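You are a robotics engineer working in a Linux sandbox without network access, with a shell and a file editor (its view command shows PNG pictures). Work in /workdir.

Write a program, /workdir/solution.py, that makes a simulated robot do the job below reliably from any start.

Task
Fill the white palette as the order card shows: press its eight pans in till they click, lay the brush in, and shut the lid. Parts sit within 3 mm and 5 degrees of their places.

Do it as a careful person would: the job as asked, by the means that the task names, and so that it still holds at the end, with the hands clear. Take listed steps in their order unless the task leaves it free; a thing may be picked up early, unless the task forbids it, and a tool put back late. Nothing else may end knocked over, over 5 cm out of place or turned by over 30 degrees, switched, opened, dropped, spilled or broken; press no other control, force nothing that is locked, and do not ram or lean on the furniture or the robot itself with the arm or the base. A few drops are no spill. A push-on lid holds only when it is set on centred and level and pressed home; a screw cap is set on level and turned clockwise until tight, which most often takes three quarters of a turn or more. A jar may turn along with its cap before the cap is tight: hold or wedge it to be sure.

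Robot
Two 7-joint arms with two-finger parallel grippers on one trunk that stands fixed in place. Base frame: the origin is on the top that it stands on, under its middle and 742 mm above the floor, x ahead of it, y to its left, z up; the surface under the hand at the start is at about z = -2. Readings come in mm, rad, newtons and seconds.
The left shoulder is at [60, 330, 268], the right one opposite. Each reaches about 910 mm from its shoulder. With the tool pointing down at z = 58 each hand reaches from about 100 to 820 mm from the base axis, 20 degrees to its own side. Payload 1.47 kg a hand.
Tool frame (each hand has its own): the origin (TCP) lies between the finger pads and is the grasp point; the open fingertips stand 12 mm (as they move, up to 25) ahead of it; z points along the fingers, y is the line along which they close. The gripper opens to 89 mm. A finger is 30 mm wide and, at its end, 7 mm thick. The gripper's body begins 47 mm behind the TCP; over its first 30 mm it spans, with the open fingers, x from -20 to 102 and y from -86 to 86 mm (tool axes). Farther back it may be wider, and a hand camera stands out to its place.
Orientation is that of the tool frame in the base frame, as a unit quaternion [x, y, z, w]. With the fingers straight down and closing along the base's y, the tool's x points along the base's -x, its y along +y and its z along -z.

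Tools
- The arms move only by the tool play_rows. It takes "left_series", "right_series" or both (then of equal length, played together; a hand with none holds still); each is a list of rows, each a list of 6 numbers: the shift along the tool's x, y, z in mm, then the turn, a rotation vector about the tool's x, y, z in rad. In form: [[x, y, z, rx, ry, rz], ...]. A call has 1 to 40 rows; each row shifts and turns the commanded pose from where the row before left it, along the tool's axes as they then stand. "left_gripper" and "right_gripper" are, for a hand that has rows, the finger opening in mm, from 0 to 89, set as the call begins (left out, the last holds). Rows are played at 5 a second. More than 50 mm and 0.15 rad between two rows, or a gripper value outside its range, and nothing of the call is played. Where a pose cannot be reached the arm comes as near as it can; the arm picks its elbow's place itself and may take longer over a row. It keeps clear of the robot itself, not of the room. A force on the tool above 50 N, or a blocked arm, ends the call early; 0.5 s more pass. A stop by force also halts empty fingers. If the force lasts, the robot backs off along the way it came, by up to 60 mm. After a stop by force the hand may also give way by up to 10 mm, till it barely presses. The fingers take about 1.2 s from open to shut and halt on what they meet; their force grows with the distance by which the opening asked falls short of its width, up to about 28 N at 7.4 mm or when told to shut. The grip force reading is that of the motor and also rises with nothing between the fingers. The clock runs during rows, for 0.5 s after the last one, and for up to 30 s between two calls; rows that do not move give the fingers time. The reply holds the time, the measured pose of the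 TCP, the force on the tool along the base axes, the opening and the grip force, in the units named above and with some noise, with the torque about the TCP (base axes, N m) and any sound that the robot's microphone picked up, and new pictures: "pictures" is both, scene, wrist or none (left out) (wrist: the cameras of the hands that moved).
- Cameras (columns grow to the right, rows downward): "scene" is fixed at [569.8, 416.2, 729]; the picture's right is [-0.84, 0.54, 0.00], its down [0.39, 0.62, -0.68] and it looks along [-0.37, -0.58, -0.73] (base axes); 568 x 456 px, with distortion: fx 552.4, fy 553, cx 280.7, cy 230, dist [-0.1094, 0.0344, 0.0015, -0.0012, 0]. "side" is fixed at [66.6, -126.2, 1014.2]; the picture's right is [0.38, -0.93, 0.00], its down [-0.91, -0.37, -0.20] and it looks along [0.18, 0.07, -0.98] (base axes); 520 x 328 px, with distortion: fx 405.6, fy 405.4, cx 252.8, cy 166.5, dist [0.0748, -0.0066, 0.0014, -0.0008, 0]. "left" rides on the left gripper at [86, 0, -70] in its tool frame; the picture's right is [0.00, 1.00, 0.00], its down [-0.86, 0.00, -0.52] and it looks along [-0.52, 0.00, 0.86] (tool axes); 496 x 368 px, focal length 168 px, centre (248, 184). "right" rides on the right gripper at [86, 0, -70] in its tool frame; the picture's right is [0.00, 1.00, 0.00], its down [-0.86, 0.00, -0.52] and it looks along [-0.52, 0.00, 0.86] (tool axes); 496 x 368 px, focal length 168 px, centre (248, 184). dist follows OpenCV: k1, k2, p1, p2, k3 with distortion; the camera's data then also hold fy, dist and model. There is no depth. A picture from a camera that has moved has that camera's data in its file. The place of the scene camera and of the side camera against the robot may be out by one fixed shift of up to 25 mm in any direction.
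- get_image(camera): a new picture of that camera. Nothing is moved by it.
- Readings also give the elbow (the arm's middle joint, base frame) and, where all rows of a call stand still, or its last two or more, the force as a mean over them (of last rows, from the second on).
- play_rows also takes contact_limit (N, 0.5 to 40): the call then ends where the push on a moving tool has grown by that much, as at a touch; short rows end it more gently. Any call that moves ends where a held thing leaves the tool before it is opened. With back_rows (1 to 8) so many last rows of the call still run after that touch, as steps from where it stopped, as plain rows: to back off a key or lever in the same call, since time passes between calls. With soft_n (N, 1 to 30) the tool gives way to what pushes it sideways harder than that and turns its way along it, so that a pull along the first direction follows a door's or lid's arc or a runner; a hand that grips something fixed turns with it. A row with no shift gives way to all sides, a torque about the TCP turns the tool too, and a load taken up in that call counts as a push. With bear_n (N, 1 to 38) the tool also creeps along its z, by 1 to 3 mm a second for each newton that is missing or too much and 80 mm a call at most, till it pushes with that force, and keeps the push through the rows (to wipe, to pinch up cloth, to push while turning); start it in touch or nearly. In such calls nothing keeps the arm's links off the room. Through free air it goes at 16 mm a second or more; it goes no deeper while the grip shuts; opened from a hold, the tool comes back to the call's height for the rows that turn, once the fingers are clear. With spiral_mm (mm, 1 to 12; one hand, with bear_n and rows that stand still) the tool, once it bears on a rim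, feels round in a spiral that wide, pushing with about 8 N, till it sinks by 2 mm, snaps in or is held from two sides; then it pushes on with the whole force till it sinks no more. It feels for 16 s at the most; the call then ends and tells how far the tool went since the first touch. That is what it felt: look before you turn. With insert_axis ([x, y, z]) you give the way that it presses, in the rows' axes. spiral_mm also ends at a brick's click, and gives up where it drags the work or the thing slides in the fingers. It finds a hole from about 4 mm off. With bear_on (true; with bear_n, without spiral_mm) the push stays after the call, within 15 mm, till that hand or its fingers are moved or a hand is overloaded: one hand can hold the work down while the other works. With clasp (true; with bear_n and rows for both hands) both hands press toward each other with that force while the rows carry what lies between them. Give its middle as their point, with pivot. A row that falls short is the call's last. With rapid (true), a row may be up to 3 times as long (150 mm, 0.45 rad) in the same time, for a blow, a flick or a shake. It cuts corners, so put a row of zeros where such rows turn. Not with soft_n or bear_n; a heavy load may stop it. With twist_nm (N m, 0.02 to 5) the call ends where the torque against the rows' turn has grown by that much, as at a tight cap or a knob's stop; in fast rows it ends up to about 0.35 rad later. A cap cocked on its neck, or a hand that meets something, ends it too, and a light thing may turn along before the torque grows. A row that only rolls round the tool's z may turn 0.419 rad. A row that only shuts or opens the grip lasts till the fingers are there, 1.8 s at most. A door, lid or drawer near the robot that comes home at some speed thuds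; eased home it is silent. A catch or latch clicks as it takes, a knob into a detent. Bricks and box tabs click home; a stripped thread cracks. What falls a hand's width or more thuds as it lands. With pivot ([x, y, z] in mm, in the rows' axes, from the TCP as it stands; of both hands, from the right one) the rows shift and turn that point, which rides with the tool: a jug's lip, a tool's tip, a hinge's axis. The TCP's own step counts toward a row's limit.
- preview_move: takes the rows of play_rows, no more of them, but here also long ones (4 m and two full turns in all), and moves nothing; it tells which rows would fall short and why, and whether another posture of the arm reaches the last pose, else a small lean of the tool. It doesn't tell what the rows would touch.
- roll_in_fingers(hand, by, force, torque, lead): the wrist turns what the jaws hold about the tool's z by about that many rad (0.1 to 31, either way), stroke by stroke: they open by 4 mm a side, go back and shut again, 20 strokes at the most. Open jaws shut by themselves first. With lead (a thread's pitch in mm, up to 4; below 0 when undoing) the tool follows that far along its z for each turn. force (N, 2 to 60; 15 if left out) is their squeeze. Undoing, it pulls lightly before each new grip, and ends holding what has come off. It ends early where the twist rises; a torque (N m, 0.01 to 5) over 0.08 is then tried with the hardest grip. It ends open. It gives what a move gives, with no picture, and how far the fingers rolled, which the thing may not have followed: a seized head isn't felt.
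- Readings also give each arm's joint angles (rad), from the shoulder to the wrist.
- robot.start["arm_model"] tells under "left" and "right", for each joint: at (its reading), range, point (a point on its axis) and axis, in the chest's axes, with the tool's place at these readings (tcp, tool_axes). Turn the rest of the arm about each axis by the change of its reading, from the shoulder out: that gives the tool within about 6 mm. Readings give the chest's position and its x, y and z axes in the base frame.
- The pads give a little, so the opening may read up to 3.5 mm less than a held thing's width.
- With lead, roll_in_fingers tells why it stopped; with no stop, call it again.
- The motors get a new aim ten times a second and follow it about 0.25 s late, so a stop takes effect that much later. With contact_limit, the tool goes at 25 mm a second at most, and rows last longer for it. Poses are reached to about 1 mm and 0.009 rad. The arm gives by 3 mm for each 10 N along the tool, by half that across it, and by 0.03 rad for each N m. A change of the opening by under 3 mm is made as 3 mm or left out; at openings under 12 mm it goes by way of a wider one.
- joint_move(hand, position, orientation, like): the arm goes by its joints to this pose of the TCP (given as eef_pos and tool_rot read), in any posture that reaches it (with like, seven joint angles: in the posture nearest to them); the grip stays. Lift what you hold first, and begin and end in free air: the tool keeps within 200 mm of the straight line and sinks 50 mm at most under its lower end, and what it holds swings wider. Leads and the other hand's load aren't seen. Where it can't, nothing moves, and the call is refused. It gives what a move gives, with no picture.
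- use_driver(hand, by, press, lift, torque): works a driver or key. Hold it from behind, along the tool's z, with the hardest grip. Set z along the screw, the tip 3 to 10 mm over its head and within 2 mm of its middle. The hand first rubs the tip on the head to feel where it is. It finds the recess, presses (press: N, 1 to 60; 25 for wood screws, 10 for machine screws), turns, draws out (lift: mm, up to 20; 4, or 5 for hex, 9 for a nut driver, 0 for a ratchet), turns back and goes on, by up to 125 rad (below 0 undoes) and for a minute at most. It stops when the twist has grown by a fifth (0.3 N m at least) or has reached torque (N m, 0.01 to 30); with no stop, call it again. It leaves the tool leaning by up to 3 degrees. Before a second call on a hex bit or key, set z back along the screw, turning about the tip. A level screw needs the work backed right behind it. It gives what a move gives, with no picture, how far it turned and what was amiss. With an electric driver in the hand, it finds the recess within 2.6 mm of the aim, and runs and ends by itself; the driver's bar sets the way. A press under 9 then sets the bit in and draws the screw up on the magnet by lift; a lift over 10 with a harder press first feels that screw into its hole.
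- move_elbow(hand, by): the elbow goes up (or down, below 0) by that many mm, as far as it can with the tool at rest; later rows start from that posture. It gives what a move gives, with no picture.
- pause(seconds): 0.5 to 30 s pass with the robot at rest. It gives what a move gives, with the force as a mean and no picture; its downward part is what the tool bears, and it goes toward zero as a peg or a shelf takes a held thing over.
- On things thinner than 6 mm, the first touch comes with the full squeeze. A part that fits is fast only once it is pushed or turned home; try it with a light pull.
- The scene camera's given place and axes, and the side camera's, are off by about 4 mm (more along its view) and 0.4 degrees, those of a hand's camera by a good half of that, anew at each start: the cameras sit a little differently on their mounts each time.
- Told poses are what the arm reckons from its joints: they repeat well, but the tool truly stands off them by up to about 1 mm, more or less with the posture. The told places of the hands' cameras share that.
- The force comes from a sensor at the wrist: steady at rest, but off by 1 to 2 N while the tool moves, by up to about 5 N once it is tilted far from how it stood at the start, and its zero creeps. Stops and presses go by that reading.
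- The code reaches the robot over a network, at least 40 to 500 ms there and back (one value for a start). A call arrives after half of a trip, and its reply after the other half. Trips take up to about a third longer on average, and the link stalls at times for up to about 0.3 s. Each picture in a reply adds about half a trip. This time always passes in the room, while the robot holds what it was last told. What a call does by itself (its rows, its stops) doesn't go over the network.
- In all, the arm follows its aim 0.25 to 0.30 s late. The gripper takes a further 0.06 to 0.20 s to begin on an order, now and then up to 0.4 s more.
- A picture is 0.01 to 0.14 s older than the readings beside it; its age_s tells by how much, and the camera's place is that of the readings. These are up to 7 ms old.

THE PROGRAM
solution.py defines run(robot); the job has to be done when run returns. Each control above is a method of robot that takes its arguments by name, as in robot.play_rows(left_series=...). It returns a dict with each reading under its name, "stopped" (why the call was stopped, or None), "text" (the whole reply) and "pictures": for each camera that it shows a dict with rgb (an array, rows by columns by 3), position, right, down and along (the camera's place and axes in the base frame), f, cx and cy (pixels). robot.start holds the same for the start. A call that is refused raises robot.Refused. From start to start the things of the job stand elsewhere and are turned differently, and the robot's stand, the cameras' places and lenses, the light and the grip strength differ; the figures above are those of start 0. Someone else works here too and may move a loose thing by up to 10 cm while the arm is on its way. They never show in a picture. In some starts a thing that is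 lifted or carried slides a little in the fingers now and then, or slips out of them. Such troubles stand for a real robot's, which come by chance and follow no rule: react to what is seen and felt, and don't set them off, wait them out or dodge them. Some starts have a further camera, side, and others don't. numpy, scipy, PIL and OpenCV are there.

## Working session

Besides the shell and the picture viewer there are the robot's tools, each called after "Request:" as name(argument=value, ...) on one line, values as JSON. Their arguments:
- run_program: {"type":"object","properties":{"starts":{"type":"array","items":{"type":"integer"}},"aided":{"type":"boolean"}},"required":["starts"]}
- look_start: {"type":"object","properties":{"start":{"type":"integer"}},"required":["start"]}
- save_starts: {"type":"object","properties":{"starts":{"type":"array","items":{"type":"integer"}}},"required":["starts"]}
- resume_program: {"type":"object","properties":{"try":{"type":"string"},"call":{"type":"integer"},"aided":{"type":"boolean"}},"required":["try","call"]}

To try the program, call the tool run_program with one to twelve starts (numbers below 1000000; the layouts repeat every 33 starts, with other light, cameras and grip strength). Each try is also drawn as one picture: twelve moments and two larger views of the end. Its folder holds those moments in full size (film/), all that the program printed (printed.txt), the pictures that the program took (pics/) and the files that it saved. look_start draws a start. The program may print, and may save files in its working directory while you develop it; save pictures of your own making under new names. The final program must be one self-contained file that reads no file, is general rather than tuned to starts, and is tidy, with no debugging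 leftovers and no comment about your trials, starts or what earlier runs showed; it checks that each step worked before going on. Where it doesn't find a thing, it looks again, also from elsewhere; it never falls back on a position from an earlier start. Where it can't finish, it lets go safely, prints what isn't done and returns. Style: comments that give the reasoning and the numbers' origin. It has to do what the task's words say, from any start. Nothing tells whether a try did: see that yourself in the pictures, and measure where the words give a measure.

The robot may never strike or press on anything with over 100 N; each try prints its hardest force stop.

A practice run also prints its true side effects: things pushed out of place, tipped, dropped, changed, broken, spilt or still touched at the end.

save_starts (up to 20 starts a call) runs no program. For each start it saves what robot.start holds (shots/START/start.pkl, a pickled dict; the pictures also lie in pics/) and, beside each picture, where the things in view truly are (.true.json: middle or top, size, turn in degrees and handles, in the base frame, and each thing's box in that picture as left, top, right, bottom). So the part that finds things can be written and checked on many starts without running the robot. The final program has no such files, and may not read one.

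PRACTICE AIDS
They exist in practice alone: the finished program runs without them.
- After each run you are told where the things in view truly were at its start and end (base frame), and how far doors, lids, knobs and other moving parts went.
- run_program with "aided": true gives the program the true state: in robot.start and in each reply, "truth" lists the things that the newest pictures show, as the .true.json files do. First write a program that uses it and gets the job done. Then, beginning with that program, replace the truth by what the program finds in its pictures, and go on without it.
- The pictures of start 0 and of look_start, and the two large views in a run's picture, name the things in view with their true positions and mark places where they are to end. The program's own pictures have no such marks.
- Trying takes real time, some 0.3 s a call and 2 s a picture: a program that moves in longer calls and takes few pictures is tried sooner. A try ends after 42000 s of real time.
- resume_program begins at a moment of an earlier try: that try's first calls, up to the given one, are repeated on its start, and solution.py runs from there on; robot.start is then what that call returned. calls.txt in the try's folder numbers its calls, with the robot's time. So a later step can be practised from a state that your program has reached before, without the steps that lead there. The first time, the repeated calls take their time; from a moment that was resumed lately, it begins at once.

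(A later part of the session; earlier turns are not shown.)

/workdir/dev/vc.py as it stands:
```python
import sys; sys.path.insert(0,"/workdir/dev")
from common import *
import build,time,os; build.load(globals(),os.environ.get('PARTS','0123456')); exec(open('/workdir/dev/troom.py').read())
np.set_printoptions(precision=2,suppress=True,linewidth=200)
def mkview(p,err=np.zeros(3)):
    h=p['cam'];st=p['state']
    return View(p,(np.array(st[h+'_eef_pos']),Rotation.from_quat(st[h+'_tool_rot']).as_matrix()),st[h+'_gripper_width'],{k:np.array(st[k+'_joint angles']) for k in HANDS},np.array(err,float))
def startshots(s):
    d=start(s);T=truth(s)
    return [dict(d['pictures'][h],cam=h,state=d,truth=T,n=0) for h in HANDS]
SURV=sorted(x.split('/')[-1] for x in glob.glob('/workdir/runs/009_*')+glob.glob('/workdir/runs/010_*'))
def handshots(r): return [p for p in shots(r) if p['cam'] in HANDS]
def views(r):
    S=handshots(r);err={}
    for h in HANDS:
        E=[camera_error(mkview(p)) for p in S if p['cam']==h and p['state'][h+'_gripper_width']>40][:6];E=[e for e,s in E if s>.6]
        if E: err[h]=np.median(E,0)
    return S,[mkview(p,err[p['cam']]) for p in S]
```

```bash
cd /workdir && cat src/s7_job.py
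```

```text
# =============================================================================================
# The job
# =============================================================================================
Held = collections.namedtuple('Held', 'hand name well grip load')  # load is its Box in the tool frame


class Job:
    def __init__(self, robot):
        self.room = Room()
        self.arms = Arms(robot, self.room)
        self.eyes = Eyes(robot, self.arms, self.room)
        self.held = None
        self.order = None
        self.clicked = set()  # the wells whose pan was heard to click
        self.upset = False  # a setback has still to be recovered from

    # ---- taking and laying down

    def carried(self):
        """The held thing in the base frame."""
        (p, R), load = self.arms.pose(self.held.hand), self.held.load
        return Box(p + R @ load.p, R @ load.R, load.size)

    def in_tool(self, hand, thing):
        p, R = self.arms.pose(hand)
        return Box((thing.p - p) @ R, R.T @ thing.R, thing.size)

    def descend(self, reach, p, R):
        """Down the planned way to a corrected pose, and on till something is felt; returns the way back."""
        arms, hand = self.arms, reach.hand
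        way = [p + reach.back * share for share in (1, .7, .4, 6 / reach.back[2])]
        ignore = ('table', 'deck', *self.room.things)
        if follow(self.room, hand, self.room.posture[hand], R, way, hand_spheres(reach.opening), ignore, -4) is None:
            raise Setback('the way down is no longer free')
        arms.move(hand, way[0], R)
        if not (arms.touch(hand, way[-1] - way[0], 5, 4) or arms.touch(hand, -17 * UP)):
            raise Setback('the hand feels no ground')
        return way[0]

    def lies_as_planned(self, name, option):
        """Take a close look at a thing before gripping it."""
        room, (_, grip, reach) = self.room, option
        planned = room.things[name]
        self.eyes.glance(self.eyes.view(reach.hand))
        thing, tool = room.things[name], hand_spheres(reach.opening)
        neighbours = [box for other, box in room.things.items() if other != name]
        return (self.eyes.trust[name] and np.linalg.norm(thing.p - planned.p) < 12
                and abs(wrap(thing.yaw - planned.yaw)) < .25
                and (box_distance(placed(tool, *grip.pose(thing)), neighbours) > tool[:, 3] - 2).all())

    def pick(self, name, well, option):
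        """Take a thing: the fingertips feel for the ground beside it, rise a little and close."""
        room, arms, (_, grip, reach) = self.room, self.arms, option
        hand, thing = reach.hand, room.things[name]
        (p, R), width = grip.pose(thing), grip.width(thing)
        above = self.descend(reach, p, R)
        ground = arms.pose(hand)[0][2] + low_corner(R, reach.opening)[2]
        if ground > thing.p[2] - thing.size[2] / 2 + 3.5:  # vision tells heights to about 2 mm
            raise Setback(f'the hand is stopped on its way to the {name} one')
        arms.shift(hand, (grip.tip_gap + low_corner(R, reach.opening)[2] - low_corner(R, width)[2]) * UP)
        # Asking for 8 mm less than the width gives the full grip.
        if abs(arms.set_opening(hand, width - 8) - width) > 2.5:
            arms.set_opening(hand, reach.opening)
            self.eyes.missed(name)
            raise Setback(f'the fingers missed the {name} one')
        load = self.in_tool(hand, Box([*thing.p[:2], ground + thing.size[2] / 2], thing.R, thing.size))
        load.p[1] = 0  # the fingers centre what they grip
        self.held = Held(hand, name, well, grip, load)
        self.eyes.take(name)
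        arms.play(hand, [(point, R) for point in np.linspace(arms.aim[hand][0] + 5 * UP, above, 4)])

    def still_holds(self):
        return abs(self.arms.opening(self.held.hand) - self.held.grip.width(self.held.load)) < 4

    def forget_load(self, trust):
        """The held thing now lies under the hand."""
        thing, name = self.carried(), self.held.name
        thing.p[2] = self.room.table + thing.size[2] / 2 + DECK[2] * self.room.over_deck(thing.p)
        self.eyes.put(name, Box(thing.p, turn(2, thing.yaw), thing.size), trust)
        self.held = None

    def release(self, play):
        if not self.still_holds():
            raise Setback('the load is gone')
        self.arms.set_opening(self.held.hand, self.held.grip.width(self.held.load) + play)
        self.forget_load(SEEN)

    def lay_aside(self):
        hand, name, well, grip, load = self.held
        reach = plan_aside(self.room, hand, name, well, grip, self.carried()).reach
        if reach is None:
            raise Setback('there is no free spot on the table')
        with self.room.trying('spot', spot_name(reach.p)):
            self.arms.approach(reach, load)
            above = self.descend(reach, reach.p, reach.R)
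        self.release(10)
        self.arms.move(hand, above, step=12)

    def fetch(self, name, well):
        """Get a thing into a hand in a grip in which it can go into its well."""
        room = self.room
        for _ in range(10):
            self.eyes.seek(name)
            option, angle = plan_fetch(room, name, well)
            if option.reach is None:
                self.eyes.missed(name)
                raise Setback(f'neither hand can reach the {name} one')
            if angle != room.lid_angle:
                self.swing_lid(angle)
                continue
            with room.trying(name, option.reach.hand, option.grip.tilt, option.grip.quarter):
                self.arms.approach(option.reach)
                if not self.lies_as_planned(name, option):
                    continue
                self.pick(name, well, option)
            if option.grip.final:
                return
            self.lay_aside()
        raise Setback(f'the {name} one keeps getting away')

    # ---- the palette

    def placing(self, option):
        return self.room.trying(self.held.well, self.held.hand, option.grip.tilt, option.grip.quarter)

    def load_outline(self):
        thing = self.carried()
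        return Box(thing.p, thing.R, thing.size + 5)

    def hover(self):
        """Bring the held thing over its place and measure the palette; returns (Option, View)."""
        hand, _, well, grip, load = self.held
        for _ in range(4):
            option = cheapest(place for place in plan_places(self.room, well, [hand])
                              if (place.grip.tilt, place.grip.shift) == (grip.tilt, grip.shift))
            if option.reach is None:
                break
            with self.placing(option):
                self.arms.approach(option.reach, load)
            if not self.still_holds():
                raise Setback('the load is gone')
            view = self.eyes.view(hand)
            if self.eyes.check_palette(view, [self.load_outline()]):
                return option, view
        raise Setback("the place can't be reached in this grip")

    def feel_into_well(self, hand, target):
        """Set the held pan down round the target, a TCP at the deck's height, till it sinks in.

        The well leaves only 0.5 mm on each side, about what vision and the arm are good for.
        Each miss rules out the places round it, and the next try goes where most chance is left.
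        """
        arms, axes = self.arms, self.room.palette.R[:, :2]
        offsets = patch((7, 5), spacing=.2)
        chance = (1 + ((offsets / [1.1, .8]) ** 2).sum(1)) ** -2.5
        fits = (abs(offsets[:, None] - offsets) < .45).all(2)
        for _ in range(14):
            (aim, R), stands = arms.aim[hand], arms.pose(hand)[0]
            goal = aim + target + axes @ offsets[(fits @ chance).argmax()] - stands
            # Always coming from the same side makes the joints stick in the same way.
            side = 2 * turn(2, heading(goal - SHOULDER[hand]))[:, 1]
            arms.play(hand, [(aim + 3 * UP, R), (goal + 4 * UP + side, R), (goal + 2 * UP, R)])
            arms.touch(hand, -7 * UP, step=.8)
            landed = arms.pose(hand)[0] - target
            if landed[2] < -1.3:
                return True
            chance[(abs(offsets - landed @ axes) < .45).all(1)] *= .1
        return False

    def insert(self, option, view):
        """Lower the held pan into its well and let go of it; returns the way back."""
        room, arms, (_, grip, reach) = self.room, self.arms, option
        hand, name, well = self.held[:3]
        pan = find_held_pan(view, self.carried())
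        if np.linalg.norm(pan.p - self.carried().p) > 4.5:  # the fingers would land on the next pan
            raise Setback(f'the {name} pan has slid in the fingers')
        self.held = self.held._replace(load=self.in_tool(hand, pan))
        # Set down 4 mm off on purpose, the pan stands on the deck. That gives the deck's height by
        # feel, and a picture in which the pan and its well compare without parallax.
        seat = room.seat(well, DECK[2])
        R = grip.pose(seat)[1]
        above = self.descend(reach, seat.at(0, 4, 0) - R @ self.held.load.p, R)
        view, stands = self.eyes.view(hand), arms.pose(hand)[0]
        if not self.eyes.check_palette(view, [self.load_outline()]):
            raise Setback('the palette has moved')
        seat, pan = room.seat(well, DECK[2]), self.carried()
        pan.p[2] = seat.p[2]
        if not self.feel_into_well(hand, stands + seat.p - find_held_pan(view, pan).p):
            raise Setback(f"the {name} pan doesn't go into its well")
        self.release(7)
        return above

    def press_pan(self, hand, well, grip):
        """Press a pan that lies in its well till it clicks; returns how high its top came to stand.

        It would slide in the grip at 20 N, which is less than its catch may need, so the shut
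        fingers press it from above: in the middle, and failing that toward either end.
        """
        room, arms = self.room, self.arms
        top, R = press_pose(room, well, grip)[0] + 6 * UP, arms.aim[hand][1]
        arms.move(hand, np.r_[arms.aim[hand][0][:2], top[2]])
        arms.set_opening(hand, 0)
        lowest = np.inf
        for v in (0, 7, -7, 0):
            arms.move(hand, top + v * room.palette.R[:, 1])
            arms.touch(hand, -12 * UP)
            lowest = arms.press(hand, 'snap') + low_corner(R, 0)[2]
            if 'snap' in arms.heard:
                break
            arms.shift(hand, 3 * UP)
        return lowest - room.table

    def set_pan(self, name, well):
        room, arms = self.room, self.arms
        self.fetch(name, well)
        option, view = self.hover()
        hand, arms.heard = option.reach.hand, ''
        with self.placing(option):
            above = self.insert(option, view)
            # A pan on its catch sticks so fast that it would lift the palette: it is never pulled out.
            self.eyes.take(name)
            room.filled.add(well)
            height = self.press_pan(hand, well, option.grip)
        if 'snap' in arms.heard:
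            self.clicked.add(well)
        elif height > DECK[2] + PAN[2] - 1.8:  # it stands on the well's rim, not 2.6 mm lower on the catch
            room.filled.discard(well)
            self.eyes.put(name, room.seat(well, DECK[2]), SEEN)
            raise Setback(f'the {name} pan has missed its well')
        arms.move(hand, above, step=15)

    def press_again(self, well):
        """Press a pan that was left on its catch, with whichever hand does that best."""
        room, arms, options = self.room, self.arms, []
        for hand, quarter, tilt in itertools.product(HANDS, range(4), (0, .25, -.25)):
            # Along the pan the shut fingers are narrower than it, so its neighbours take none of the force.
            grip = Grip(quarter, tilt, 0, True)
            reach = plan_reach(room, hand, *press_pose(room, well, grip), 0, ('deck',)) if tilt or quarter % 2 else None
            if reach is not None:
                options.append(Option(reach.cost + 2 * abs(tilt) + room.doubt(well, hand, tilt, quarter), grip, reach))
        _, grip, reach = cheapest(options)
        if reach is None:
            raise Setback(f'neither hand can reach the {self.order[well]} pan')
        with room.trying(well, reach.hand, grip.tilt, grip.quarter):
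            arms.approach(reach)
            if not self.eyes.check_palette(self.eyes.view(reach.hand)):
                raise Setback('the palette has moved')
            arms.heard = ''
            self.press_pan(reach.hand, well, grip)
            if 'snap' not in arms.heard:
                raise Setback(f"the {self.order[well]} pan doesn't click")
        self.clicked.add(well)
        arms.shift(reach.hand, reach.back, step=15)

    def lay_brush(self):
        room, arms = self.room, self.arms
        self.fetch('brush', None)
        option, view = self.hover()
        hand, seat = self.held.hand, room.seat(None)
        R = option.grip.pose(seat)[1]
        load = self.in_tool(hand, find_held_brush(view, self.carried()))
        with self.placing(option):
            above = self.descend(option.reach, seat.p - R @ load.p, R)
        self.release(7)
        arms.move(hand, above, step=8)
        view = self.eyes.view(hand)
        self.eyes.check_palette(view, [seat])
        brush, seat = self.eyes.on_deck(view, 'brush', 13), room.seat(None)
        if brush is None:
            self.eyes.trust['brush'] = MISSING
            raise Setback("the brush isn't in its trough")
        room.things['brush'] = brush
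        if np.linalg.norm(seat.local(brush.p)[:2]) > 3 or abs(wrap(brush.yaw - seat.yaw, np.pi)) > np.radians(4):
            raise Setback('the brush lies askew')
        self.eyes.take('brush')

    def push_lid(self, reach, u, target):
        """From the point above a planned start, push the lid along its arc, for the palette slides at 1 N."""
        room, arms, hand, R = self.room, self.arms, reach.hand, reach.R
        closing = target < room.lid_angle
        arms.move(hand, reach.p + reach.back)
        if arms.touch(hand, -reach.back, 4, 4):
            raise Setback('the fingers are stopped on their way to the lid')
        angles = np.linspace(room.lid_angle, target, int(abs(target - room.lid_angle) / .06) + 2)
        arc = [lid_push(room, angle, closing, u, R) for angle in angles]
        points = [*np.linspace(arms.aim[hand][0], arc[0], 4)[1:-1], *arc]
        self.eyes.palette_lost = True  # till the lid has been seen at its new angle
        if arms.play(hand, [(point, R) for point in points], contact_limit=9)['stopped']:
            arms.aim[hand] = arms.pose(hand)
        away = arms.aim[hand][0] + (6 if closing else -6) * room.lid(target).R[:, 2] * [1, 1, closing]
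        arms.play(hand, [(away - rise * R[:, 2], R) for rise in (0, 10, 22, 35)])
        room.lid_angle = target

    def swing_lid(self, target):
        room, eyes = self.room, self.eyes
        for _ in range(4):
            plan = plan_lid(room, target)
            if plan is None:
                raise Setback("neither hand can reach the lid")
            reach, u, quarter = plan
            with room.trying('lid', reach.hand, u, quarter):
                self.arms.approach(reach)
                view, planned = eyes.view(reach.hand), room.lid()
                eyes.check_palette(view)
                room.lid_angle = find_lid_angle([view], room, .25)
                if np.linalg.norm(room.lid().at(u, -45, 0) - planned.at(u, -45, 0)) < 7:
                    self.push_lid(reach, u, target)
                    break
        else:
            raise Setback('the lid keeps moving')
        view = eyes.view(reach.hand)
        eyes.check_palette(view)
        if abs(find_lid_angle([view], room) - target) > .2:
            raise Setback("the lid didn't follow")
        eyes.palette_lost = False

    def shut_lid(self):
        room, arms = self.room, self.arms
        if room.lid_angle > 1.2 and plan_lid(room, .1) is None:
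            self.swing_lid(1.)
        if room.lid_angle > .2:
            arms.heard = ''
            self.swing_lid(.1)
        options = []
        for hand, quarter, tilt, u in itertools.product(HANDS, range(4), (0, .3, -.3), (0, 35, -35)):
            # The catch is at the middle of the front bar.
            R, way = pointing_down(room.palette.yaw + quarter * np.pi / 2, tilt), ('catch', hand, u, quarter)
            p = room.palette.at(u, HINGE[1] - LID_LENGTH + 7, HINGE[2] + LID_THICKNESS + 3) - low_corner(R, 0)
            reach = plan_reach(room, hand, p, R, 0, ('deck', 'lid'))
            if reach is not None:
                options.append(Option(reach.cost + 2 * abs(tilt) + abs(u) / 40 + room.doubt(*way), way, reach))
        _, way, reach = cheapest(options)
        if reach is None:
            raise Setback("neither hand can reach the lid's catch")
        with room.trying(*way):
            arms.approach(reach)
            above = self.descend(reach, reach.p, reach.R)
            arms.press(reach.hand, 'click')
            arms.move(reach.hand, above, step=15)
            if 'click' not in arms.heard:
                self.eyes.palette_lost = True
                raise Setback("the lid didn't click")

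    # ---- the whole

    def recover(self):
        """Back to empty hands that are clear of everything, and to a palette whose place is known."""
        if self.held is not None and not self.still_holds():
            self.forget_load(MISSING)
        for hand in HANDS:
            self.arms.back_off(hand)
        if self.held is not None:
            self.lay_aside()
        if self.eyes.palette_lost:
            self.eyes.seek_palette()
        self.upset = False

    def attempt(self, step, *arguments, tries=7):
        """Repeat a step till it works; False if it never does."""
        for _ in range(tries):
            try:
                if self.upset:
                    self.recover()
                step(*arguments)
                return True
            except Setback as setback:
                self.upset = True
                print(f'Setback: {setback}')
        return False

    def survey(self):
        # A repeated round looks from other places.
        shift = self.eyes.rng.uniform(-50, 50, 3) * bool(self.eyes.offset)
        self.order = self.eyes.survey(shift)

    def effort(self, well):
        name = self.order[well]
        return plan_fetch(self.room, name, well)[0].cost if self.eyes.trust[name] else np.inf

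    def work(self):
        """Do the steps in their order; returns what isn't done."""
        if not self.attempt(self.survey):
            return ['the pans', 'the brush', 'the lid']
        left = list(range(len(self.order)))
        while left and self.held is None and not self.eyes.palette_lost:
            # The row grows from one pan outward, so that each new pan has an empty well beside it.
            well = min([well for well in left if {well - 1, well + 1} & self.room.filled] or left, key=self.effort)
            left.remove(well)
            for _ in range(7):
                if well not in self.room.filled:
                    self.attempt(self.set_pan, self.order[well], well, tries=1)
            if well in self.room.filled - self.clicked:
                self.attempt(self.press_again, well, tries=3)
        missing = [f'the {name} pan' for well, name in enumerate(self.order) if well not in self.clicked]
        if missing or not self.attempt(self.lay_brush):
            return missing + ['the brush', 'the lid']
        return [] if self.attempt(self.shut_lid) else ['the lid']

    def withdraw(self):
        """Leave the hands empty and clear. What couldn't be laid aside is set down where it is."""
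        arms = self.arms
        if self.held is not None:
            with contextlib.suppress(Setback):
                arms.touch(self.held.hand, (self.room.table - self.carried().p[2]) * UP, 4, 4)
                self.release(10)
        for step, hand in itertools.product((arms.back_off, arms.park), HANDS):
            with contextlib.suppress(Setback):
                step(hand)


def run(robot):
    job = Job(robot)
    undone = job.work()
    job.withdraw()
    print('Not done: ' + ', '.join(undone) if undone else 'The palette is filled and shut.')
```

```bash
cd /workdir && cat dev/mk.sh dev/dbg.py dev/tap.py dev/lg.sh dev/ed.py dev/feas.py dev/feas.sh dev/troom.py dev/legs.py; ls runs | tail -40
```

```text
#!/bin/bash
cd /workdir; if [ "$1" = final ]; then cat src/s[0-9]*.py > solution.py; else cat src/s[0-9]*.py dev/tap.py dev/dbg.py $1 > solution.py; fi; python -m py_compile solution.py && wc -l solution.py


# ---- development logging (wraps the real functions; changes no behaviour)
import traceback
TAP = None
def _true(name):
    return TAP.T.get({'brush': 'double brush', 'stand': 'brush stand'}.get(name, name + ' eyeshadow pan'))
def _err(name, b):
    t = _true(name)
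    if not t: return '%s' % b.p.round(0)
    return '%s err %s %.0fdeg tilt %s' % (b.p.round(0), (-b.local(np.array(t['centre']))).round(1), np.degrees(wrap(b.yaw - np.radians(t['yaw']), np.pi)), t.get('tilt'))
def _wrap(owner, name, after):
    f = getattr(owner, name) if owner else globals()[name]
    def g(*a, **k):
        t = _time.process_time(); r = f(*a, **k)
        try: after(r, _time.process_time() - t, *a, **k)
        except Exception as e: log('   # log error', name, repr(e))
        return r
    g.__code__ = g.__code__.replace(co_name='do')
    setattr(owner, name, g) if owner else globals().__setitem__(name, g)
def _opt(o): return 'none' if o.reach is None else 'c%.2f %s q%d t%.2f s%d %s open%d' % (o.cost, o.reach.hand[0], o.grip.quarter, o.grip.tilt, o.grip.shift, 'final' if o.grip.final else 'ASIDE', o.reach.opening)
_wrap(None, 'plan_fetch', lambda r, t, room, n, w: log('   # plan', n, _opt(r[0]), 'lid %.0f' % np.degrees(r[1]), '%.1fs' % t))
_wrap(None, 'plan_aside', lambda r, t, *a: log('   # aside', _opt(r), r.reach and r.reach.p.round(), '%.1fs' % t))
_wrap(None, 'plan_lid', lambda r, t, room, a: log('   # lidplan %.0f' % np.degrees(a), r and (r[0].hand, round(float(r[0].cost),2), r[1], r[0].R[:, 2].round(2)), '%.1fs' % t))
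_wrap(None, 'find_lid_angle', lambda r, t, *a: log('   # lid seen %.0f' % np.degrees(r), TAP.T.get('refill palette lid', {}).get('now')))
def _held(r, t, v, b, *a): log('   # held', JOB.held.name, 'shift %.2f' % b.local(r.p)[0], _err(JOB.held.name, r)); TAP.shots[-1]['held'] = (JOB.held.name, b.p, b.R, r.p)
_wrap(None, 'find_held_pan', _held); _wrap(None, 'find_held_brush', _held)
def _pal(r, t, views, room, p, hidden=(), *a):
    l = TAP.T.get('refill palette lid')
    log('   # palette', *(r and (r.p.round(2), float(round(np.degrees(r.yaw), 2)), 'moved', p.local(r.p).round(2), 'err', l and (HINGE - r.local(np.array(l['pivot']))).round(1)) or [None]))
    TAP.shots[-1]['pal'] = (p.p, p.R, set(room.filled), room.lid_angle, [(b.p, b.R, b.size) for b in hidden])
_wrap(None, 'fit_palette', _pal)
_last = {}
def _not(r, t, s, *a):
    o = []
    for n, b in s.room.things.items():
        old = _last.get(n); tr = _true(n)
        if old is None or np.linalg.norm((old[0].p - b.p)[:2]) > 5 or old[1] != s.trust[n]:
            o.append('%s:%d:%s' % (n, s.trust[n], '%.0f' % np.linalg.norm((b.p - tr['centre'])[:2]) if tr else b.p[:2].round()))
        _last[n] = b, s.trust[n]
    if o: log('   # notice', *o)
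_wrap(Eyes, 'notice', _not)
_wrap(Job, 'press_pan', lambda r, t, s, *a: log('   # pressed to %.1f' % r, s.arms.heard))
_wrap(Eyes, 'on_deck', lambda r, t, s, v, n, h: log('   # on deck', n, r and (_err(n, r), s.room.palette.local(r.p).round(1))))
_wrap(Job, 'feel_into_well', lambda r, t, s, h, tg: log('   # feel', s.held.name, r, 'tries', sum('feel_into' in x and 'touch' in x for x in TAP.tags[-1 - TAP.tags[::-1].index(next(x for x in TAP.tags[::-1] if 'feel_into' not in x)):]), 'at tool xyz', ((s.arms.pose(h)[0] - tg) @ pointing_down(heading(s.arms.pose(h)[1][:, 0]))).round(2), 'target', tg.round(2)))
_init = Job.__init__
def _i(s, r):
    global JOB
    _init(s, r); JOB = s
Job.__init__ = _i
_print = print
_said = {}
def print(*a, **k):
    if 'file' not in k: log('   !!', *a); _said.setdefault(str(a[0]).replace('Setback: ', '')[:80], []).append(TAP.n)
    else: _print(*a, **k)
_run = run
def run(robot):
    global TAP
    TAP = Tap(robot)
    try: _run(TAP)
    except Exception: _print(traceback.format_exc()[-900:])
    finally: TAP.dump()
    _print(*['%s %s;' % (k, v[:4] + ['..%d' % len(v)] * (len(v) > 4)) for k, v in _said.items()])
    _print('time', TAP.last['time'], 'cpu %.0f' % _time.process_time())


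# ---- development tap
import pickle, time as _time, sys as _sys
np.set_printoptions(precision=2, suppress=True, linewidth=200)
LOG = open('log.txt', 'w')
def log(*a):
    print(*a, file=LOG, flush=True)
class Tap:
    def __init__(s, robot):
        s.robot = robot; s.start = robot.start; s.Refused = robot.Refused
        s.T = {}; s.shots = []; s.n = 0; s.last = robot.start; s.tag = ''; s.tags = []; s.take(robot.start)
    def take(s, r):
        if 'left_eef_pos' in r: s.last = r
        for x in r.get('truth') or []: s.T[x['name']] = x
        for c, p in (r.get('pictures') or {}).items():
            p = dict(p); p.update(cam=c, n=s.n, tag=s.tag, truth=dict(s.T), seen=[x['name'] for x in r.get('truth') or []],
                                  state={k: v for k, v in s.last.items() if k.startswith(('left_', 'right_', 'time'))})
            s.shots.append(p)
    def __getattr__(s, name):
        def f(**k):
            fr = _sys._getframe(1); st = []
            while fr and fr.f_code.co_name != 'run': st.append(fr.f_code.co_name); fr = fr.f_back
            s.tag = '/'.join(x for x in st[::-1] if x not in ('play', 'move', 'shift', 'do', '<lambda>', 'picture', '<listcomp>', 'work', 'attempt', 'shoot', 'view'))
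            h = k.get('hand') or k.get('camera') or ('left' if 'left_series' in k else 'right')
            try: r = getattr(s.robot, name)(**k)
            except s.Refused as e:
                log('   REFUSED', s.tag, name, h, str(e)[:300], np.round(k.get('position', 0)), np.round(k.get('like', 0), 2)); raise
            s.n += 1; s.take(r); s.tags.append(s.tag)
            extra = [l[:200] if 'as much as was asked' not in l else 'TOUCH' for l in r['text'].split('\n') if not l.startswith(('time', 'left joints', 'right joints', 'left_', 'right_', 'chest', 'truth'))]
            if 'left_eef_pos' in r:
                log(s.n, '%.1f' % r['time'], s.tag[-44:], h[0], r[h + '_eef_pos'], 'F', r[h + '_ft_force'], 'w', r[h + '_gripper_width'], *extra,
                    *([np.round(r[h + '_joint angles'], 2)] if 'travel' in s.tag else []))
            else: log(s.n, s.tag[-44:], name, h[0], *(extra if 'would fall short' in r['text'] else []))
            return r
        return f
    def dump(s): pickle.dump(s.shots, open('shots.pkl', 'wb'))
#!/bin/bash
# lg.sh run from to
awk -v a=$2 -v b=$3 '/^[0-9]/{n=$1} n>=a&&n<=b' /workdir/runs/$1/log.txt | sed -E 's/ F \[-?[01]\.[0-9], -?[01]\.[0-9], -?[01]\.[0-9]\]//; s/[a-z_]*\/(fetch|approach)\///g; s/set_pan\///' | uniq | cut -c1-${4:-150}
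def ed(f,*pairs):
    p='/workdir/src/'+f if not f.startswith('/') else f;s=open(p).read()
    for a,b in zip(pairs[::2],pairs[1::2]):
        if isinstance(a,tuple):
            assert s.count(a[0])==1,(f,a[0],s.count(a[0]));i=s.index(a[0]);j=s.index(a[1],i+1) if a[1] else len(s);s=s[:i]+b+s[j:]
        else:
            assert s.count(a)==1,(f,a,s.count(a));s=s.replace(a,b)
    open(p,'w').write(s)
import sys; sys.path.insert(0,"/workdir/dev")
from common import *
import build,time; build.load(globals(),'012'); exec(open('/workdir/dev/troom.py').read())
ORDER='white pink gold orange teal brown purple black'.split()
def opt(o): return 'NONE' if o.reach is None else '%s%.1f%s%s'%(o.reach.hand[0],o.cost,'t%.2f'%o.grip.tilt if o.grip.tilt else '','' if o.grip.final else '*')
for s in (map(int,sys.argv[1:]) if sys.argv[1:] else range(33)):
    T=truth(s)
    if s+33<40: T={**truth(s+33),**T}
    room=room_from_truth(T);room.posture={h:PARKS[0] for h in HANDS};t0=time.time();out=[];done=set()
    while 'brush' in room.things:
        left=[w for w in range(8) if w not in room.filled]
        wells={ORDER[w]:w for w in ([w for w in left if {w-1,w+1}&room.filled] or left)} or {'brush':None}
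        for it in range(8):
            o,a,n=min([(*plan_fetch(room,n,w),n) for n,w in wells.items()],key=lambda p:p[0].cost);w=wells[n];wells={n:w}
            if o.reach is None: out.append(n[:3]+':NONE');break
            if a!=room.lid_angle:
                pl=plan_lid(room,a);out.append('lid%.0f(%s)'%(np.degrees(a),'%.1f,%d'%(pl[0].cost,pl[1]) if pl else 'NONE'));room.lid_angle=a;continue
            if o.cost>1 or not o.grip.final: out.append(n[:3]+':'+opt(o))
            if o.grip.final: break
            th=room.things.pop(n);r=plan_aside(room,o.reach.hand,n,w,o.grip,th)
            if r.reach is None: out.append('NOSPOT');room.things[n]=th;break
            p,R=o.grip.pose(th);room.things[n]=Box(r.reach.p+r.reach.R@((th.p-p)@R),r.reach.R@R.T@th.R,th.size)
        else: out.append('LOOP')
        del room.things[n]
        if w is not None: room.filled.add(w)
    pl=plan_lid(room,.1)
    print(s,*out,'| shut','%.1f,%d,%.1f'%(pl[0].cost,pl[1],pl[0].R[2,0]) if pl else 'NONE','%.0fs'%(time.time()-t0),flush=True)
#!/bin/bash
cd /workdir; seq 0 32 | OMP_NUM_THREADS=1 OPENBLAS_NUM_THREADS=1 xargs -P $(nproc) -n 3 python dev/feas.py | sort -n | sed 's/ | shut 0.[0-3],0,-\?0.0//; s/ [0-9]*s$//'
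def room_from_truth(T,room=None):
    room=room or Room()
    l=T['refill palette lid'];pal=T['refill palette'];room.table=z=float(l['pivot'][2]-9.5)
    ax=np.array(l['axis'],float);a=np.radians(pal['yaw']);a+=wrap(heading(ax)-a,np.pi)
    R=turn(2,a);room.palette=Box(np.array(l['pivot'])-R@HINGE,R,DECK);room.lid_angle=np.radians(l['now']) if not isinstance(l['now'],str) else np.radians(float(l['now'].split()[0]))
    room.fixed=[]
    for n,t in T.items():
        if 'size' not in t: continue
        R=turn(2,np.radians(t['yaw']))
        if 'eyesh' in n: room.things[n.split()[0]]=Box(t['centre'],R,PAN)
        elif n=='double brush': room.things['brush']=Box(t['centre'],R,BRUSH)
        elif n=='order card':
            F=R@turn(0,CARD_SLOPE);o=np.array([*t['centre'][:2],z])-96.5*R[:,1]
            room.fixed.append(Box(o+F@[0,150,-75],F,(420,300,150)))
        elif 'palette' not in n or 'carton' in n: room.fixed.append(Box(t['centre'],R,t['size']))
    return room
exec(open('/workdir/dev/vc.py').read())
import re
def legs(run):
    L=open(f'/workdir/runs/{run}/log.txt').read().split('\n');q={};out=[];n=0
    for i,l in enumerate(L):
        m=re.match(r'(\d+) ([\d.]+) (\S+) ([lr]) \[',l)
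        if m:
            h='left' if m[4]=='l' else 'right';n=int(m[1]);t=float(m[2])
            if 'travel/swing' in m[3]:
                b=np.array(l[l.rindex('[')+1:-1].split(),float)
                if q.get(h) is not None and len(b)==7: out.append((n,h,q[h],b,'ok',t-t0))
                q[h]=b if len(b)==7 else None
            else:
                p=np.array(eval(l[m.end()-1:l.index(']',m.end())+1]))
                if q.get(h) is not None: q[h]=nearest_posture(h,p,link_frames(h,q[h])[-1][1],q[h])
            t0=t
        elif 'REFUSED' in l:
            h='left' if ' left ' in l else 'right';s=' '.join(L[i:i+4]);m=re.findall(r'\[([^\]]*)\]',s)
            b=[np.array(x.split(),float) for x in m if len(x.split())==7 and ',' not in x]
            if b and q.get(h) is not None: out.append((n,h,q[h],b[0],'REFUSED',0))
    return out
def stats(h,a,b):
    p=link_frames(h,np.linspace(a,b,40))[-1][0];d=p[-1]-p[0];s=((p-p[0])@d/(d@d+1e-9)).clip(0,1)
    return np.linalg.norm(p-p[0]-s[:,None]*d,axis=1).max(),min(p[0,2],p[-1,2])-p[:,2].min(),p
if __name__=='__main__':
  seen=set();ok=[]
  for r in sorted(x.split('/')[-1] for x in glob.glob('/workdir/runs/%s*'%sys.argv[1])):
    for n,h,a,b,k,t in legs(r):
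        dev,sink,p=stats(h,a,b)
        if k=='ok': ok.append((dev,sink,abs(a-b).max(),t,r,n))
        elif (r,n) not in seen: seen.add((r,n));print(r,n,h[0],a,b,p[0].round(),p[-1].round(),'dev %.0f sink %.0f'%(dev,sink))
  print(len(ok));print([(round(o[0]),round(o[1]),o[4][9:],o[5]) for o in sorted(ok)[-14:]]);print([(round(o[0]),round(o[1]),o[4][9:],o[5]) for o in sorted(ok,key=lambda o:o[1])[-8:]])
003_start0
004_start0
005_start0
006_start0
007_start0
008_start0
009_start119
009_start99
010_start101
010_start104
010_start108
010_start110
010_start115
010_start127
010_start131
010_start152
011_start0
012_start0
013_start35
013_start38
013_start49
013_start53
013_start55
013_start61
014_start35
015_start38
015_start40
015_start49
015_start53
015_start55
015_start61
```

```bash
cd /workdir && grep -h -A2 REFUSED runs/015_*/log.txt | grep -o 'REFUSED.*' | sed -E 's/REFUSED [^ ]* //' | cut -c1-330 | sed -E 's/\[[-0-9. ]*\]//g' | sort | uniq -c | sort -rn | head -30; python dev/legs.py 015 2>&1 | cut -c1-230 | head -50
```

```text
     23 joint_move right it found no way there; nothing moved  
     14 joint_move left it found no way there; nothing moved  
015_start38 306 r [-0.5  -0.38 -0.    2.96 -0.    0.56  1.23] [ 1.04 -0.71 -0.26  2.8   1.35 -0.47  1.78] [ 293. -457.   65.] [ 445. -182.  327.] dev 86 sink 0
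015_start38 310 r [ 0.85 -0.7  -0.13  2.82  1.29 -0.35  1.88] [ 2.57 -1.06 -0.51  2.65  2.7  -1.5   2.33] [ 446. -183.  328.] [ 106. -217.  250.] dev 71 sink 5
015_start38 344 r [ 0.9  -0.03 -0.07  2.71 -0.38  0.24 -2.44] [ 0.78 -0.19 -0.06  2.66 -1.68 -0.42 -2.52] [321. -35.  65.] [230.  46. 184.] dev 54 sink 0
015_start38 356 r [ 0.58 -0.37  0.05  2.61 -2.95 -1.12 -2.62] [ 0.73 -0.09  0.03  2.44 -1.46 -0.1  -1.27] [ 142. -213.  187.] [355.  87. 219.] dev 72 sink 6
015_start38 370 r [ 1.1   0.3   0.04  2.17 -0.02  0.67  0.25] [ 1.82 -0.37 -0.23  2.41  1.34 -0.41 -0.29] [263. 112.  65.] [219. 153. 402.] dev 96 sink 0
015_start38 372 r [ 0.98 -0.37  0.43  2.24  2.18 -0.13 -1.01] [ 2.55 -1.05 -0.51  2.64  2.7  -1.49 -0.84] [221. 152. 402.] [ 107. -214.  251.] dev 27 sink 0
015_start38 385 r [1.17 0.11 0.03 2.4  0.25 0.82 0.64] [ 1.7  -0.34 -0.07  2.54  1.5  -0.31  1.45] [167.  33.  66.] [179. 130. 303.] dev 78 sink 0
015_start38 387 r [ 1.27 -0.35  0.3   2.48  1.81 -0.17  1.19] [ 2.31 -0.79 -0.25  2.66  2.75 -1.41  2.23] [179. 129. 304.] [ 101. -215.  251.] dev 22 sink 1
015_start38 404 r [ 1.22  0.21  0.09  2.4   0.1   0.29 -0.28] [ 1.74 -0.29 -0.06  2.53  1.42 -0.56 -0.6 ] [180. 141.  66.] [205. 123. 327.] dev 74 sink 0
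015_start38 406 r [ 1.75 -0.29 -0.07  2.53  1.43 -0.56 -0.61] [ 2.27 -0.78 -0.23  2.66  2.76 -1.4  -0.94] [205. 122. 325.] [ 101. -216.  250.] dev 34 sink 0
015_start40 96 l [ 0.23 -0.49  0.33  3.02  0.    1.02  2.79] [ 0.07 -0.19 -0.1   2.79  0.33  0.92 -2.71] [195. 289.  58.] [287. 284.  60.] dev 21 sink 0
015_start40 281 r [ 0.99  0.22  0.04  2.3  -0.02  0.61 -1.61] [ 1.54 -0.41 -0.22  2.48  1.34 -0.43 -0.88] [296.  57.  60.] [339.  75. 385.] dev 98 sink 0
015_start40 283 r [ 1.74 -0.44 -0.38  2.47  1.35 -0.51 -0.93] [ 2.12 -1.05 -0.5   2.66  2.71 -1.48 -0.09] [339.  73. 388.] [ 146. -246.  247.] dev 51 sink 1
015_start40 300 r [ 1.02  0.25 -0.04  2.35 -0.14  0.31  0.35] [ 1.22 -0.06 -0.04  2.5   1.4  -0.39 -0.08] [337.  83.  62.] [387.  38. 217.] dev 67 sink 0
015_start40 311 r [ 1.36 -0.38 -0.03  2.63  2.96 -1.09 -0.55] [ 0.87 -0.15  0.19  2.55  1.52 -0.12 -1.68] [ 135. -210.  180.] [379.  18. 197.] dev 51 sink 7
015_start40 351 r [ 1.14 -0.15 -0.06  2.55  1.52 -0.11  1.45] [ 1.45 -0.36 -0.08  2.63  2.95 -1.08  2.65] [367.  28. 193.] [ 131. -206.  176.] dev 48 sink 9
015_start40 371 r [ 2.1  -0.9  -0.79  3.    2.42 -1.   -1.58] [ 2.16 -0.84 -0.88  3.04  2.33 -0.9  -1.5 ] [ 146. -244.   97.] [ 144. -243.   72.] dev 1 sink 0
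015_start40 374 r [ 1.11 -0.63 -0.41  2.99 -0.15 -0.82 -1.92] [ 0.11 -0.36 -0.04  2.98 -2.77 -0.64 -2.23] [357. -41. 416.] [ 145. -245.   74.] dev 120 sink 0
015_start40 376 r [ 0.95 -0.51 -0.62  2.92 -2.26 -0.5  -1.85] [ 0.18 -0.36 -0.1   2.98 -2.8  -0.63  0.95] [185. -83. 162.] [ 145. -246.   74.] dev 14 sink 0
015_start49 211 r [-0.68 -0.59  0.38  2.64  0.34  1.09  2.28] [-2.64 -1.38  0.7   3.12  0.69  1.39  1.86] [ 357. -392.  193.] [ -24. -477.  116.] dev 92 sink 0
015_start49 481 r [-2.84  0.21  1.25  1.94  0.05  1.15 -0.04] [-2.4  -1.24  0.47  3.13  0.47  1.25  2.52] [  63. -818.  237.] [ -17. -484.  118.] dev 22 sink 0
015_start53 110 l [ 0.85  1.26 -2.4   2.74 -1.84 -1.43 -1.39] [-0.14  0.26 -1.2   2.71 -0.91 -0.11 -0.77] [306. 508. 242.] [183. 715.  41.] dev 41 sink 0
015_start53 112 l [-0.03  0.75 -1.43  2.51 -1.58 -0.57  0.06] [-1.1  -0.78 -0.    2.67 -0.    1.25 -0.12] [184. 716.  42.] [177. 559. 233.] dev 54 sink 7
015_start53 114 l [ 0.32  0.94 -2.11  2.35 -2.38 -1.45  1.96] [ 0.59  0.39  0.08  2.05 -0.16  1.32 -0.12] [176. 557. 230.] [362. 130.  64.] dev 380 sink 39
015_start53 118 l [ 0.56  0.91 -1.7   2.08 -1.92 -0.78  1.61] [ 0.18  0.37 -0.85  2.19 -0.96  0.12  0.64] [440. 660. 188.] [536. 675. 144.] dev 18 sink 1
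015_start53 120 l [ 0.43  1.06 -1.49  1.81 -1.86 -0.67  1.99] [-0.19 -0.18 -0.    2.28 -0.    1.04 -0.32] [537. 676. 148.] [463. 408. 213.] dev 63 sink 9
015_start53 124 l [ 0.74  0.84 -1.53  1.76 -2.29 -1.41  2.06] [ 0.81  0.37 -0.07  2.08 -0.25  1.26 -0.32] [463. 407. 212.] [371. 122.  65.] dev 290 sink 6
015_start53 128 l [ 0.85  0.67 -1.48  1.68 -2.1  -1.15  1.8 ] [ 0.43  0.08 -0.75  2.27 -1.04 -0.17  0.74] [574. 346. 265.] [642. 416. 257.] dev 48 sink 0
015_start53 130 l [ 0.92  0.4  -1.4   2.08 -1.56 -0.47  1.45] [ 0.01 -0.52 -0.    2.84 -0.    0.82 -0.31] [645. 410. 259.] [340. 327. 125.] dev 54 sink 0
015_start53 132 l [ 1.38  0.64 -1.74  2.42 -2.37 -1.    1.94] [ 0.95  0.48 -0.05  1.92 -0.34  1.28 -0.43] [340. 329. 125.] [378.  48.  63.] dev 242 sink 7
015_start53 136 l [ 1.64  0.63 -1.62  2.31 -2.09 -0.48  1.59] [ 0.68 -0.59 -0.    2.99 -0.    0.74  1.11] [494. 232. 131.] [251. 176.  94.] dev 82 sink 22
015_start53 370 l [-1.14 -0.61 -0.54  2.99 -0.52  1.35 -0.08] [-1.19 -0.57 -0.56  3.05 -0.58  1.27 -0.09] [ -2. 433.  83.] [-10. 417.  63.] dev 1 sink 0
015_start53 375 l [-2.37 -0.3   0.89  2.94 -0.1   1.13  2.76] [-2.32 -0.32  0.87  2.95 -0.11  1.13  2.74] [ -5. 424.  57.] [ -5. 426.  58.] dev 0 sink 0
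015_start53 380 l [-2.34 -0.32  0.88  2.95 -0.11  1.12  2.73] [-1.17 -0.59 -0.6   3.05 -0.6   1.28 -0.07] [ -6. 424.  57.] [-10. 417.  63.] dev 28 sink 0
760
[(120, 0, '49', 547), (120, 0, '49', 203), (121, 0, '53', 202), (122, 1, '53', 300), (123, 0, '49', 326), (124, 0, '38', 374), (128, 0, '49', 561), (129, 0, '49', 211), (130, 0, '49', 257), (131, 0, '53', 352), (134, 0, '49', 170)
[(55, 21, '49', 354), (40, 23, '49', 290), (45, 29, '38', 13), (46, 29, '49', 14), (46, 31, '40', 13), (35, 32, '55', 14), (35, 33, '53', 12), (36, 34, '61', 14)]
```

```bash
cd /workdir && cat dev/refs.py dev/vc.py dev/show.py dev/build.py dev/common.py dev/moves.py; cat runs/015_start*/printed.txt | cut -c1-600
```

```text
__name__='x';exec(open('/workdir/dev/legs.py').read())
def parts(room,h,Q,op,T):
    c,r=arm_spheres(h,Q,hand_spheres(op));ends=np.cumsum([len(s) for s in ARM_SPHERES]);o={}
    o['self']=sphere_gap(c[:,ends[3]+3:],r[ends[3]+3:],c[:,:ends[1]],r[:ends[1]]).min()
    c,r=c[:,ends[0]:],r[ends[0]:]
    o['other']=sphere_gap(c,r,*arm_spheres(OTHER[h],PARKS[0],hand_spheres(89))).min()
    o['stand']=(box_distance(c,STAND)-r).min();o['table']=(c[...,2]-r).min()-room.table;o['lid']=(box_distance(c,[room.lid()])-r).min();o['fixed']=(box_distance(c,room.fixed)-r).min()
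    return o
if len(sys.argv)>1:
  ok=[]
  for r in sorted(x.split('/')[-1] for x in glob.glob('/workdir/runs/%s*'%sys.argv[1])):
    S=handshots(r);seen=set()
    for n,h,a,b,k,t in legs(r):
        T={**S[-1]['truth'],**([p for p in S if p['n']<=n] or S)[-1]['truth']};room=room_from_truth(T)
        dev,sink,p=stats(h,a,b);o=parts(room,h,between(h,a,b),34,T)
        if k=='ok': ok.append(list(o.values()))
        elif tuple(b) not in seen: seen.add(tuple(b));print(r[9:],n,h[0],p[0].round(),p[-1].round(),'q3 %.1f %.1f q4 %.2f %.2f dq7 %.1f'%(a[2],b[2],a[3],b[3],b[6]-a[6]),{k:round(v) for k,v in o.items() if v<45})
  print(list(o),np.sort(ok,0)[:6].round().T.tolist())
import sys; sys.path.insert(0,"/workdir/dev")
from common import *
import build,time,os; build.load(globals(),os.environ.get('PARTS','0123456')); exec(open('/workdir/dev/troom.py').read())
np.set_printoptions(precision=2,suppress=True,linewidth=200)
def mkview(p,err=np.zeros(3)):
    h=p['cam'];st=p['state']
    return View(p,(np.array(st[h+'_eef_pos']),Rotation.from_quat(st[h+'_tool_rot']).as_matrix()),st[h+'_gripper_width'],{k:np.array(st[k+'_joint angles']) for k in HANDS},np.array(err,float))
def startshots(s):
    d=start(s);T=truth(s)
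    return [dict(d['pictures'][h],cam=h,state=d,truth=T,n=0) for h in HANDS]
SURV=sorted(x.split('/')[-1] for x in glob.glob('/workdir/runs/009_*')+glob.glob('/workdir/runs/010_*'))
def handshots(r): return [p for p in shots(r) if p['cam'] in HANDS]
def views(r):
    S=handshots(r);err={}
    for h in HANDS:
        E=[camera_error(mkview(p)) for p in S if p['cam']==h and p['state'][h+'_gripper_width']>40][:6];E=[e for e,s in E if s>.6]
        if E: err[h]=np.median(E,0)
    return S,[mkview(p,err[p['cam']]) for p in S]
import sys; sys.path.insert(0,"/workdir/dev")
from common import *
ims=[]
for a in sys.argv[1:]:
    if '_' in a: S={p['n']:p for p in shots(a) if p['cam'] in('left','right')};continue
    im=S[int(a)]['rgb'].copy();cv2.putText(im,a,(3,14),0,.5,(255,0,0),1);ims.append(im)
save('/workdir/tmp/a.png',tile(ims,min(len(ims),3 if len(ims)!=4 else 2)))
import glob
def source(parts=None):
    fs=sorted(glob.glob('/workdir/src/s[0-9]*.py'))
    if parts is not None: fs=[f for f in fs if f.split('/')[-1][1] in parts]
    return ''.join(open(f).read() for f in fs)
def load(g,parts=None):
    for f in sorted(glob.glob('/workdir/src/s[0-9]*.py')):
        if parts is None or f.split('/')[-1][1] in parts: exec(compile(open(f).read(),f,'exec'),g)
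import json,glob,pickle,numpy as np,cv2
def truth(s):
    T={}
    for f in glob.glob(f'/workdir/shots/{s}/pics/*.true.json'):
        for t in json.load(open(f))['things']: T[t['name']]=t
    return T
def start(s): return pickle.load(open(f'/workdir/shots/{s}/start.pkl','rb'))
def save(p,rgb): cv2.imwrite(p,np.ascontiguousarray(rgb[...,::-1]) if rgb.ndim==3 else rgb)
def tile(ims,n):
    h=max(i.shape[0] for i in ims); w=max(i.shape[1] for i in ims)
    r=(len(ims)+n-1)//n
    o=np.zeros((r*h,n*w,3),np.uint8)
    for k,i in enumerate(ims):
        if i.ndim==2: i=np.dstack([i]*3)
        o[k//n*h:k//n*h+i.shape[0],k%n*w:k%n*w+i.shape[1]]=i
    return o
def proj(p,X):
    d=np.asarray(X,float)-p['position']; z=d@p['along']; x=d@p['right']/z; y=d@p['down']/z
    if 'dist' in p:
        k1,k2,p1,p2,k3=p['dist']; r=x*x+y*y; g=1+k1*r+k2*r*r
        x,y=x*g+2*p1*x*y+p2*(r+2*x*x),y*g+p1*(r+2*y*y)+2*p2*x*y
    return np.stack([p['f']*x+p['cx'],p.get('fy',p['f'])*y+p['cy']],-1)-.5
def rectify(p,o,u,v,ur,vr,k=4,grid=10):
    U,V=np.meshgrid(np.arange(ur[0],ur[1],1/k),np.arange(vr[1],vr[0],-1/k))
    px=proj(p,np.array(o)+U[...,None]*np.array(u)+V[...,None]*np.array(v)).astype(np.float32)
    im=cv2.remap(p['rgb'],px[...,0],px[...,1],cv2.INTER_CUBIC)
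    if grid:
        ov=im.copy()
        for a in range(int(np.ceil(ur[0]/grid))*grid,int(ur[1]),grid):
            x=int((a-ur[0])*k); cv2.line(ov,(x,0),(x,im.shape[0]),(0,255,255),1); cv2.putText(im,str(a),(x+1,10),0,.33,(255,0,0),1);cv2.putText(ov,str(a),(x+1,10),0,.33,(255,0,0),1)
        for a in range(int(np.ceil(vr[0]/grid))*grid,int(vr[1]),grid):
            y=int((vr[1]-a)*k); cv2.line(ov,(0,y),(im.shape[1],y),(0,255,255),1); cv2.putText(im,str(a),(0,y-1),0,.33,(255,0,0),1);cv2.putText(ov,str(a),(0,y-1),0,.33,(255,0,0),1)
        im=cv2.addWeighted(im,.7,ov,.3,0)
    return im
def fixcam(s,c='scene'):
    from scipy.optimize import least_squares
    p=start(s)['pictures'][c]
    T=[t for t in json.load(open(f'/workdir/shots/{s}/pics/000_{c}.true.json'))['things'] if 'eyesh' in t['name'] and 'box' in t]
    P=np.array([t['centre'] for t in T]);B=np.array([t['box'] for t in T]);B=(B[:,:2]+B[:,2:])/2-.5
    p['position']=p['position']-least_squares(lambda e:np.r_[(proj(p,P+e)-B).ravel(),e/30],[0,0,0],loss='soft_l1').x
    return p
def boxedges(b):
    import itertools
    C=np.array(list(itertools.product((-.5,.5),repeat=3)))
    return [(b.at(*C[i]*b.size),b.at(*C[j]*b.size)) for i in range(8) for j in range(i) if abs(C[i]-C[j]).sum()==1]
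def shots(d): return pickle.load(open(glob.glob(f'/workdir/runs/{d}*/shots.pkl')[0] if '_' not in d else f'/workdir/runs/{d}/shots.pkl','rb'))
import sys; sys.path.insert(0,"/workdir/dev")
from common import *
for d in sorted(glob.glob('/workdir/runs/'+sys.argv[1]+'*')):
    last={};o=[]
    for p in shots(d.split('/')[-1]):
        for n in p['seen']:
            t=p['truth'][n]
            if 'centre' not in t or 'lid' in n: continue
            c=np.array(t['centre'])
            if n in last and np.linalg.norm((c-last[n][0])[:2])>7 and max(c[2],last[n][0][2])<(20 if 'pan' in n or 'brush' in n else 999): o.append('[%d-%d %s %s %s]'%(last[n][1],p['n'],n.replace(' eyeshadow pan',''),(c-last[n][0]).astype(int).tolist(),t.get('tilt')))
            last[n]=c,p['n']
    print(d[-8:],*o)
the right arm refuses its way [311, 388, 407]; the right arm finds no free way [329]; the right arm falls short [354]; stopped in row 37 (right hand): the held thing left the tool; the commanded pose [358]; stopped in row 30 (right hand): the held thing left the tool; the commanded pose [374]; Not done: the white pan, the brush, the lid [412];
time 824.6 cpu 68
the right arm refuses its way [284, 372, 377, 378]; the palette isn't where it was [309]; the right arm falls short [365]; Not done: the black pan, the brush, the lid [383];
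time 751.1 cpu 52
stopped (left hand): the held thing left the tool; the commanded pose is now the [178]; the purple one isn't to be found [236, 298, 369, 438, '..6']; Not done: the purple pan, the brush, the lid [644];
time 1382.4 cpu 80
stopped in row 34 (left hand): the force on the tool passed its limit at 58 N (t [116]; stopped in row 14 (left hand): the force on the tool passed its limit at 243 N ( [126]; stopped in row 19 (left hand): the force on the tool passed its limit at 50 N (t [134]; stopped (right hand): the held thing left the tool; the commanded pose is now th [215]; the left arm falls short [356, 361, 367, 375, '..5']; the left arm refuses its way [371, 381]; Not done: the black pan, the brush, the lid [382];
time 753.0 cpu 73
the palette isn't where it was [321, 330]; The palette is filled and shut. [435];
time 838.2 cpu 56
the palette isn't where it was [359, 367, 375, 388]; the way down is no longer free [391, 396, 397]; Not done: the lid [399];
time 706.7 cpu 40
```

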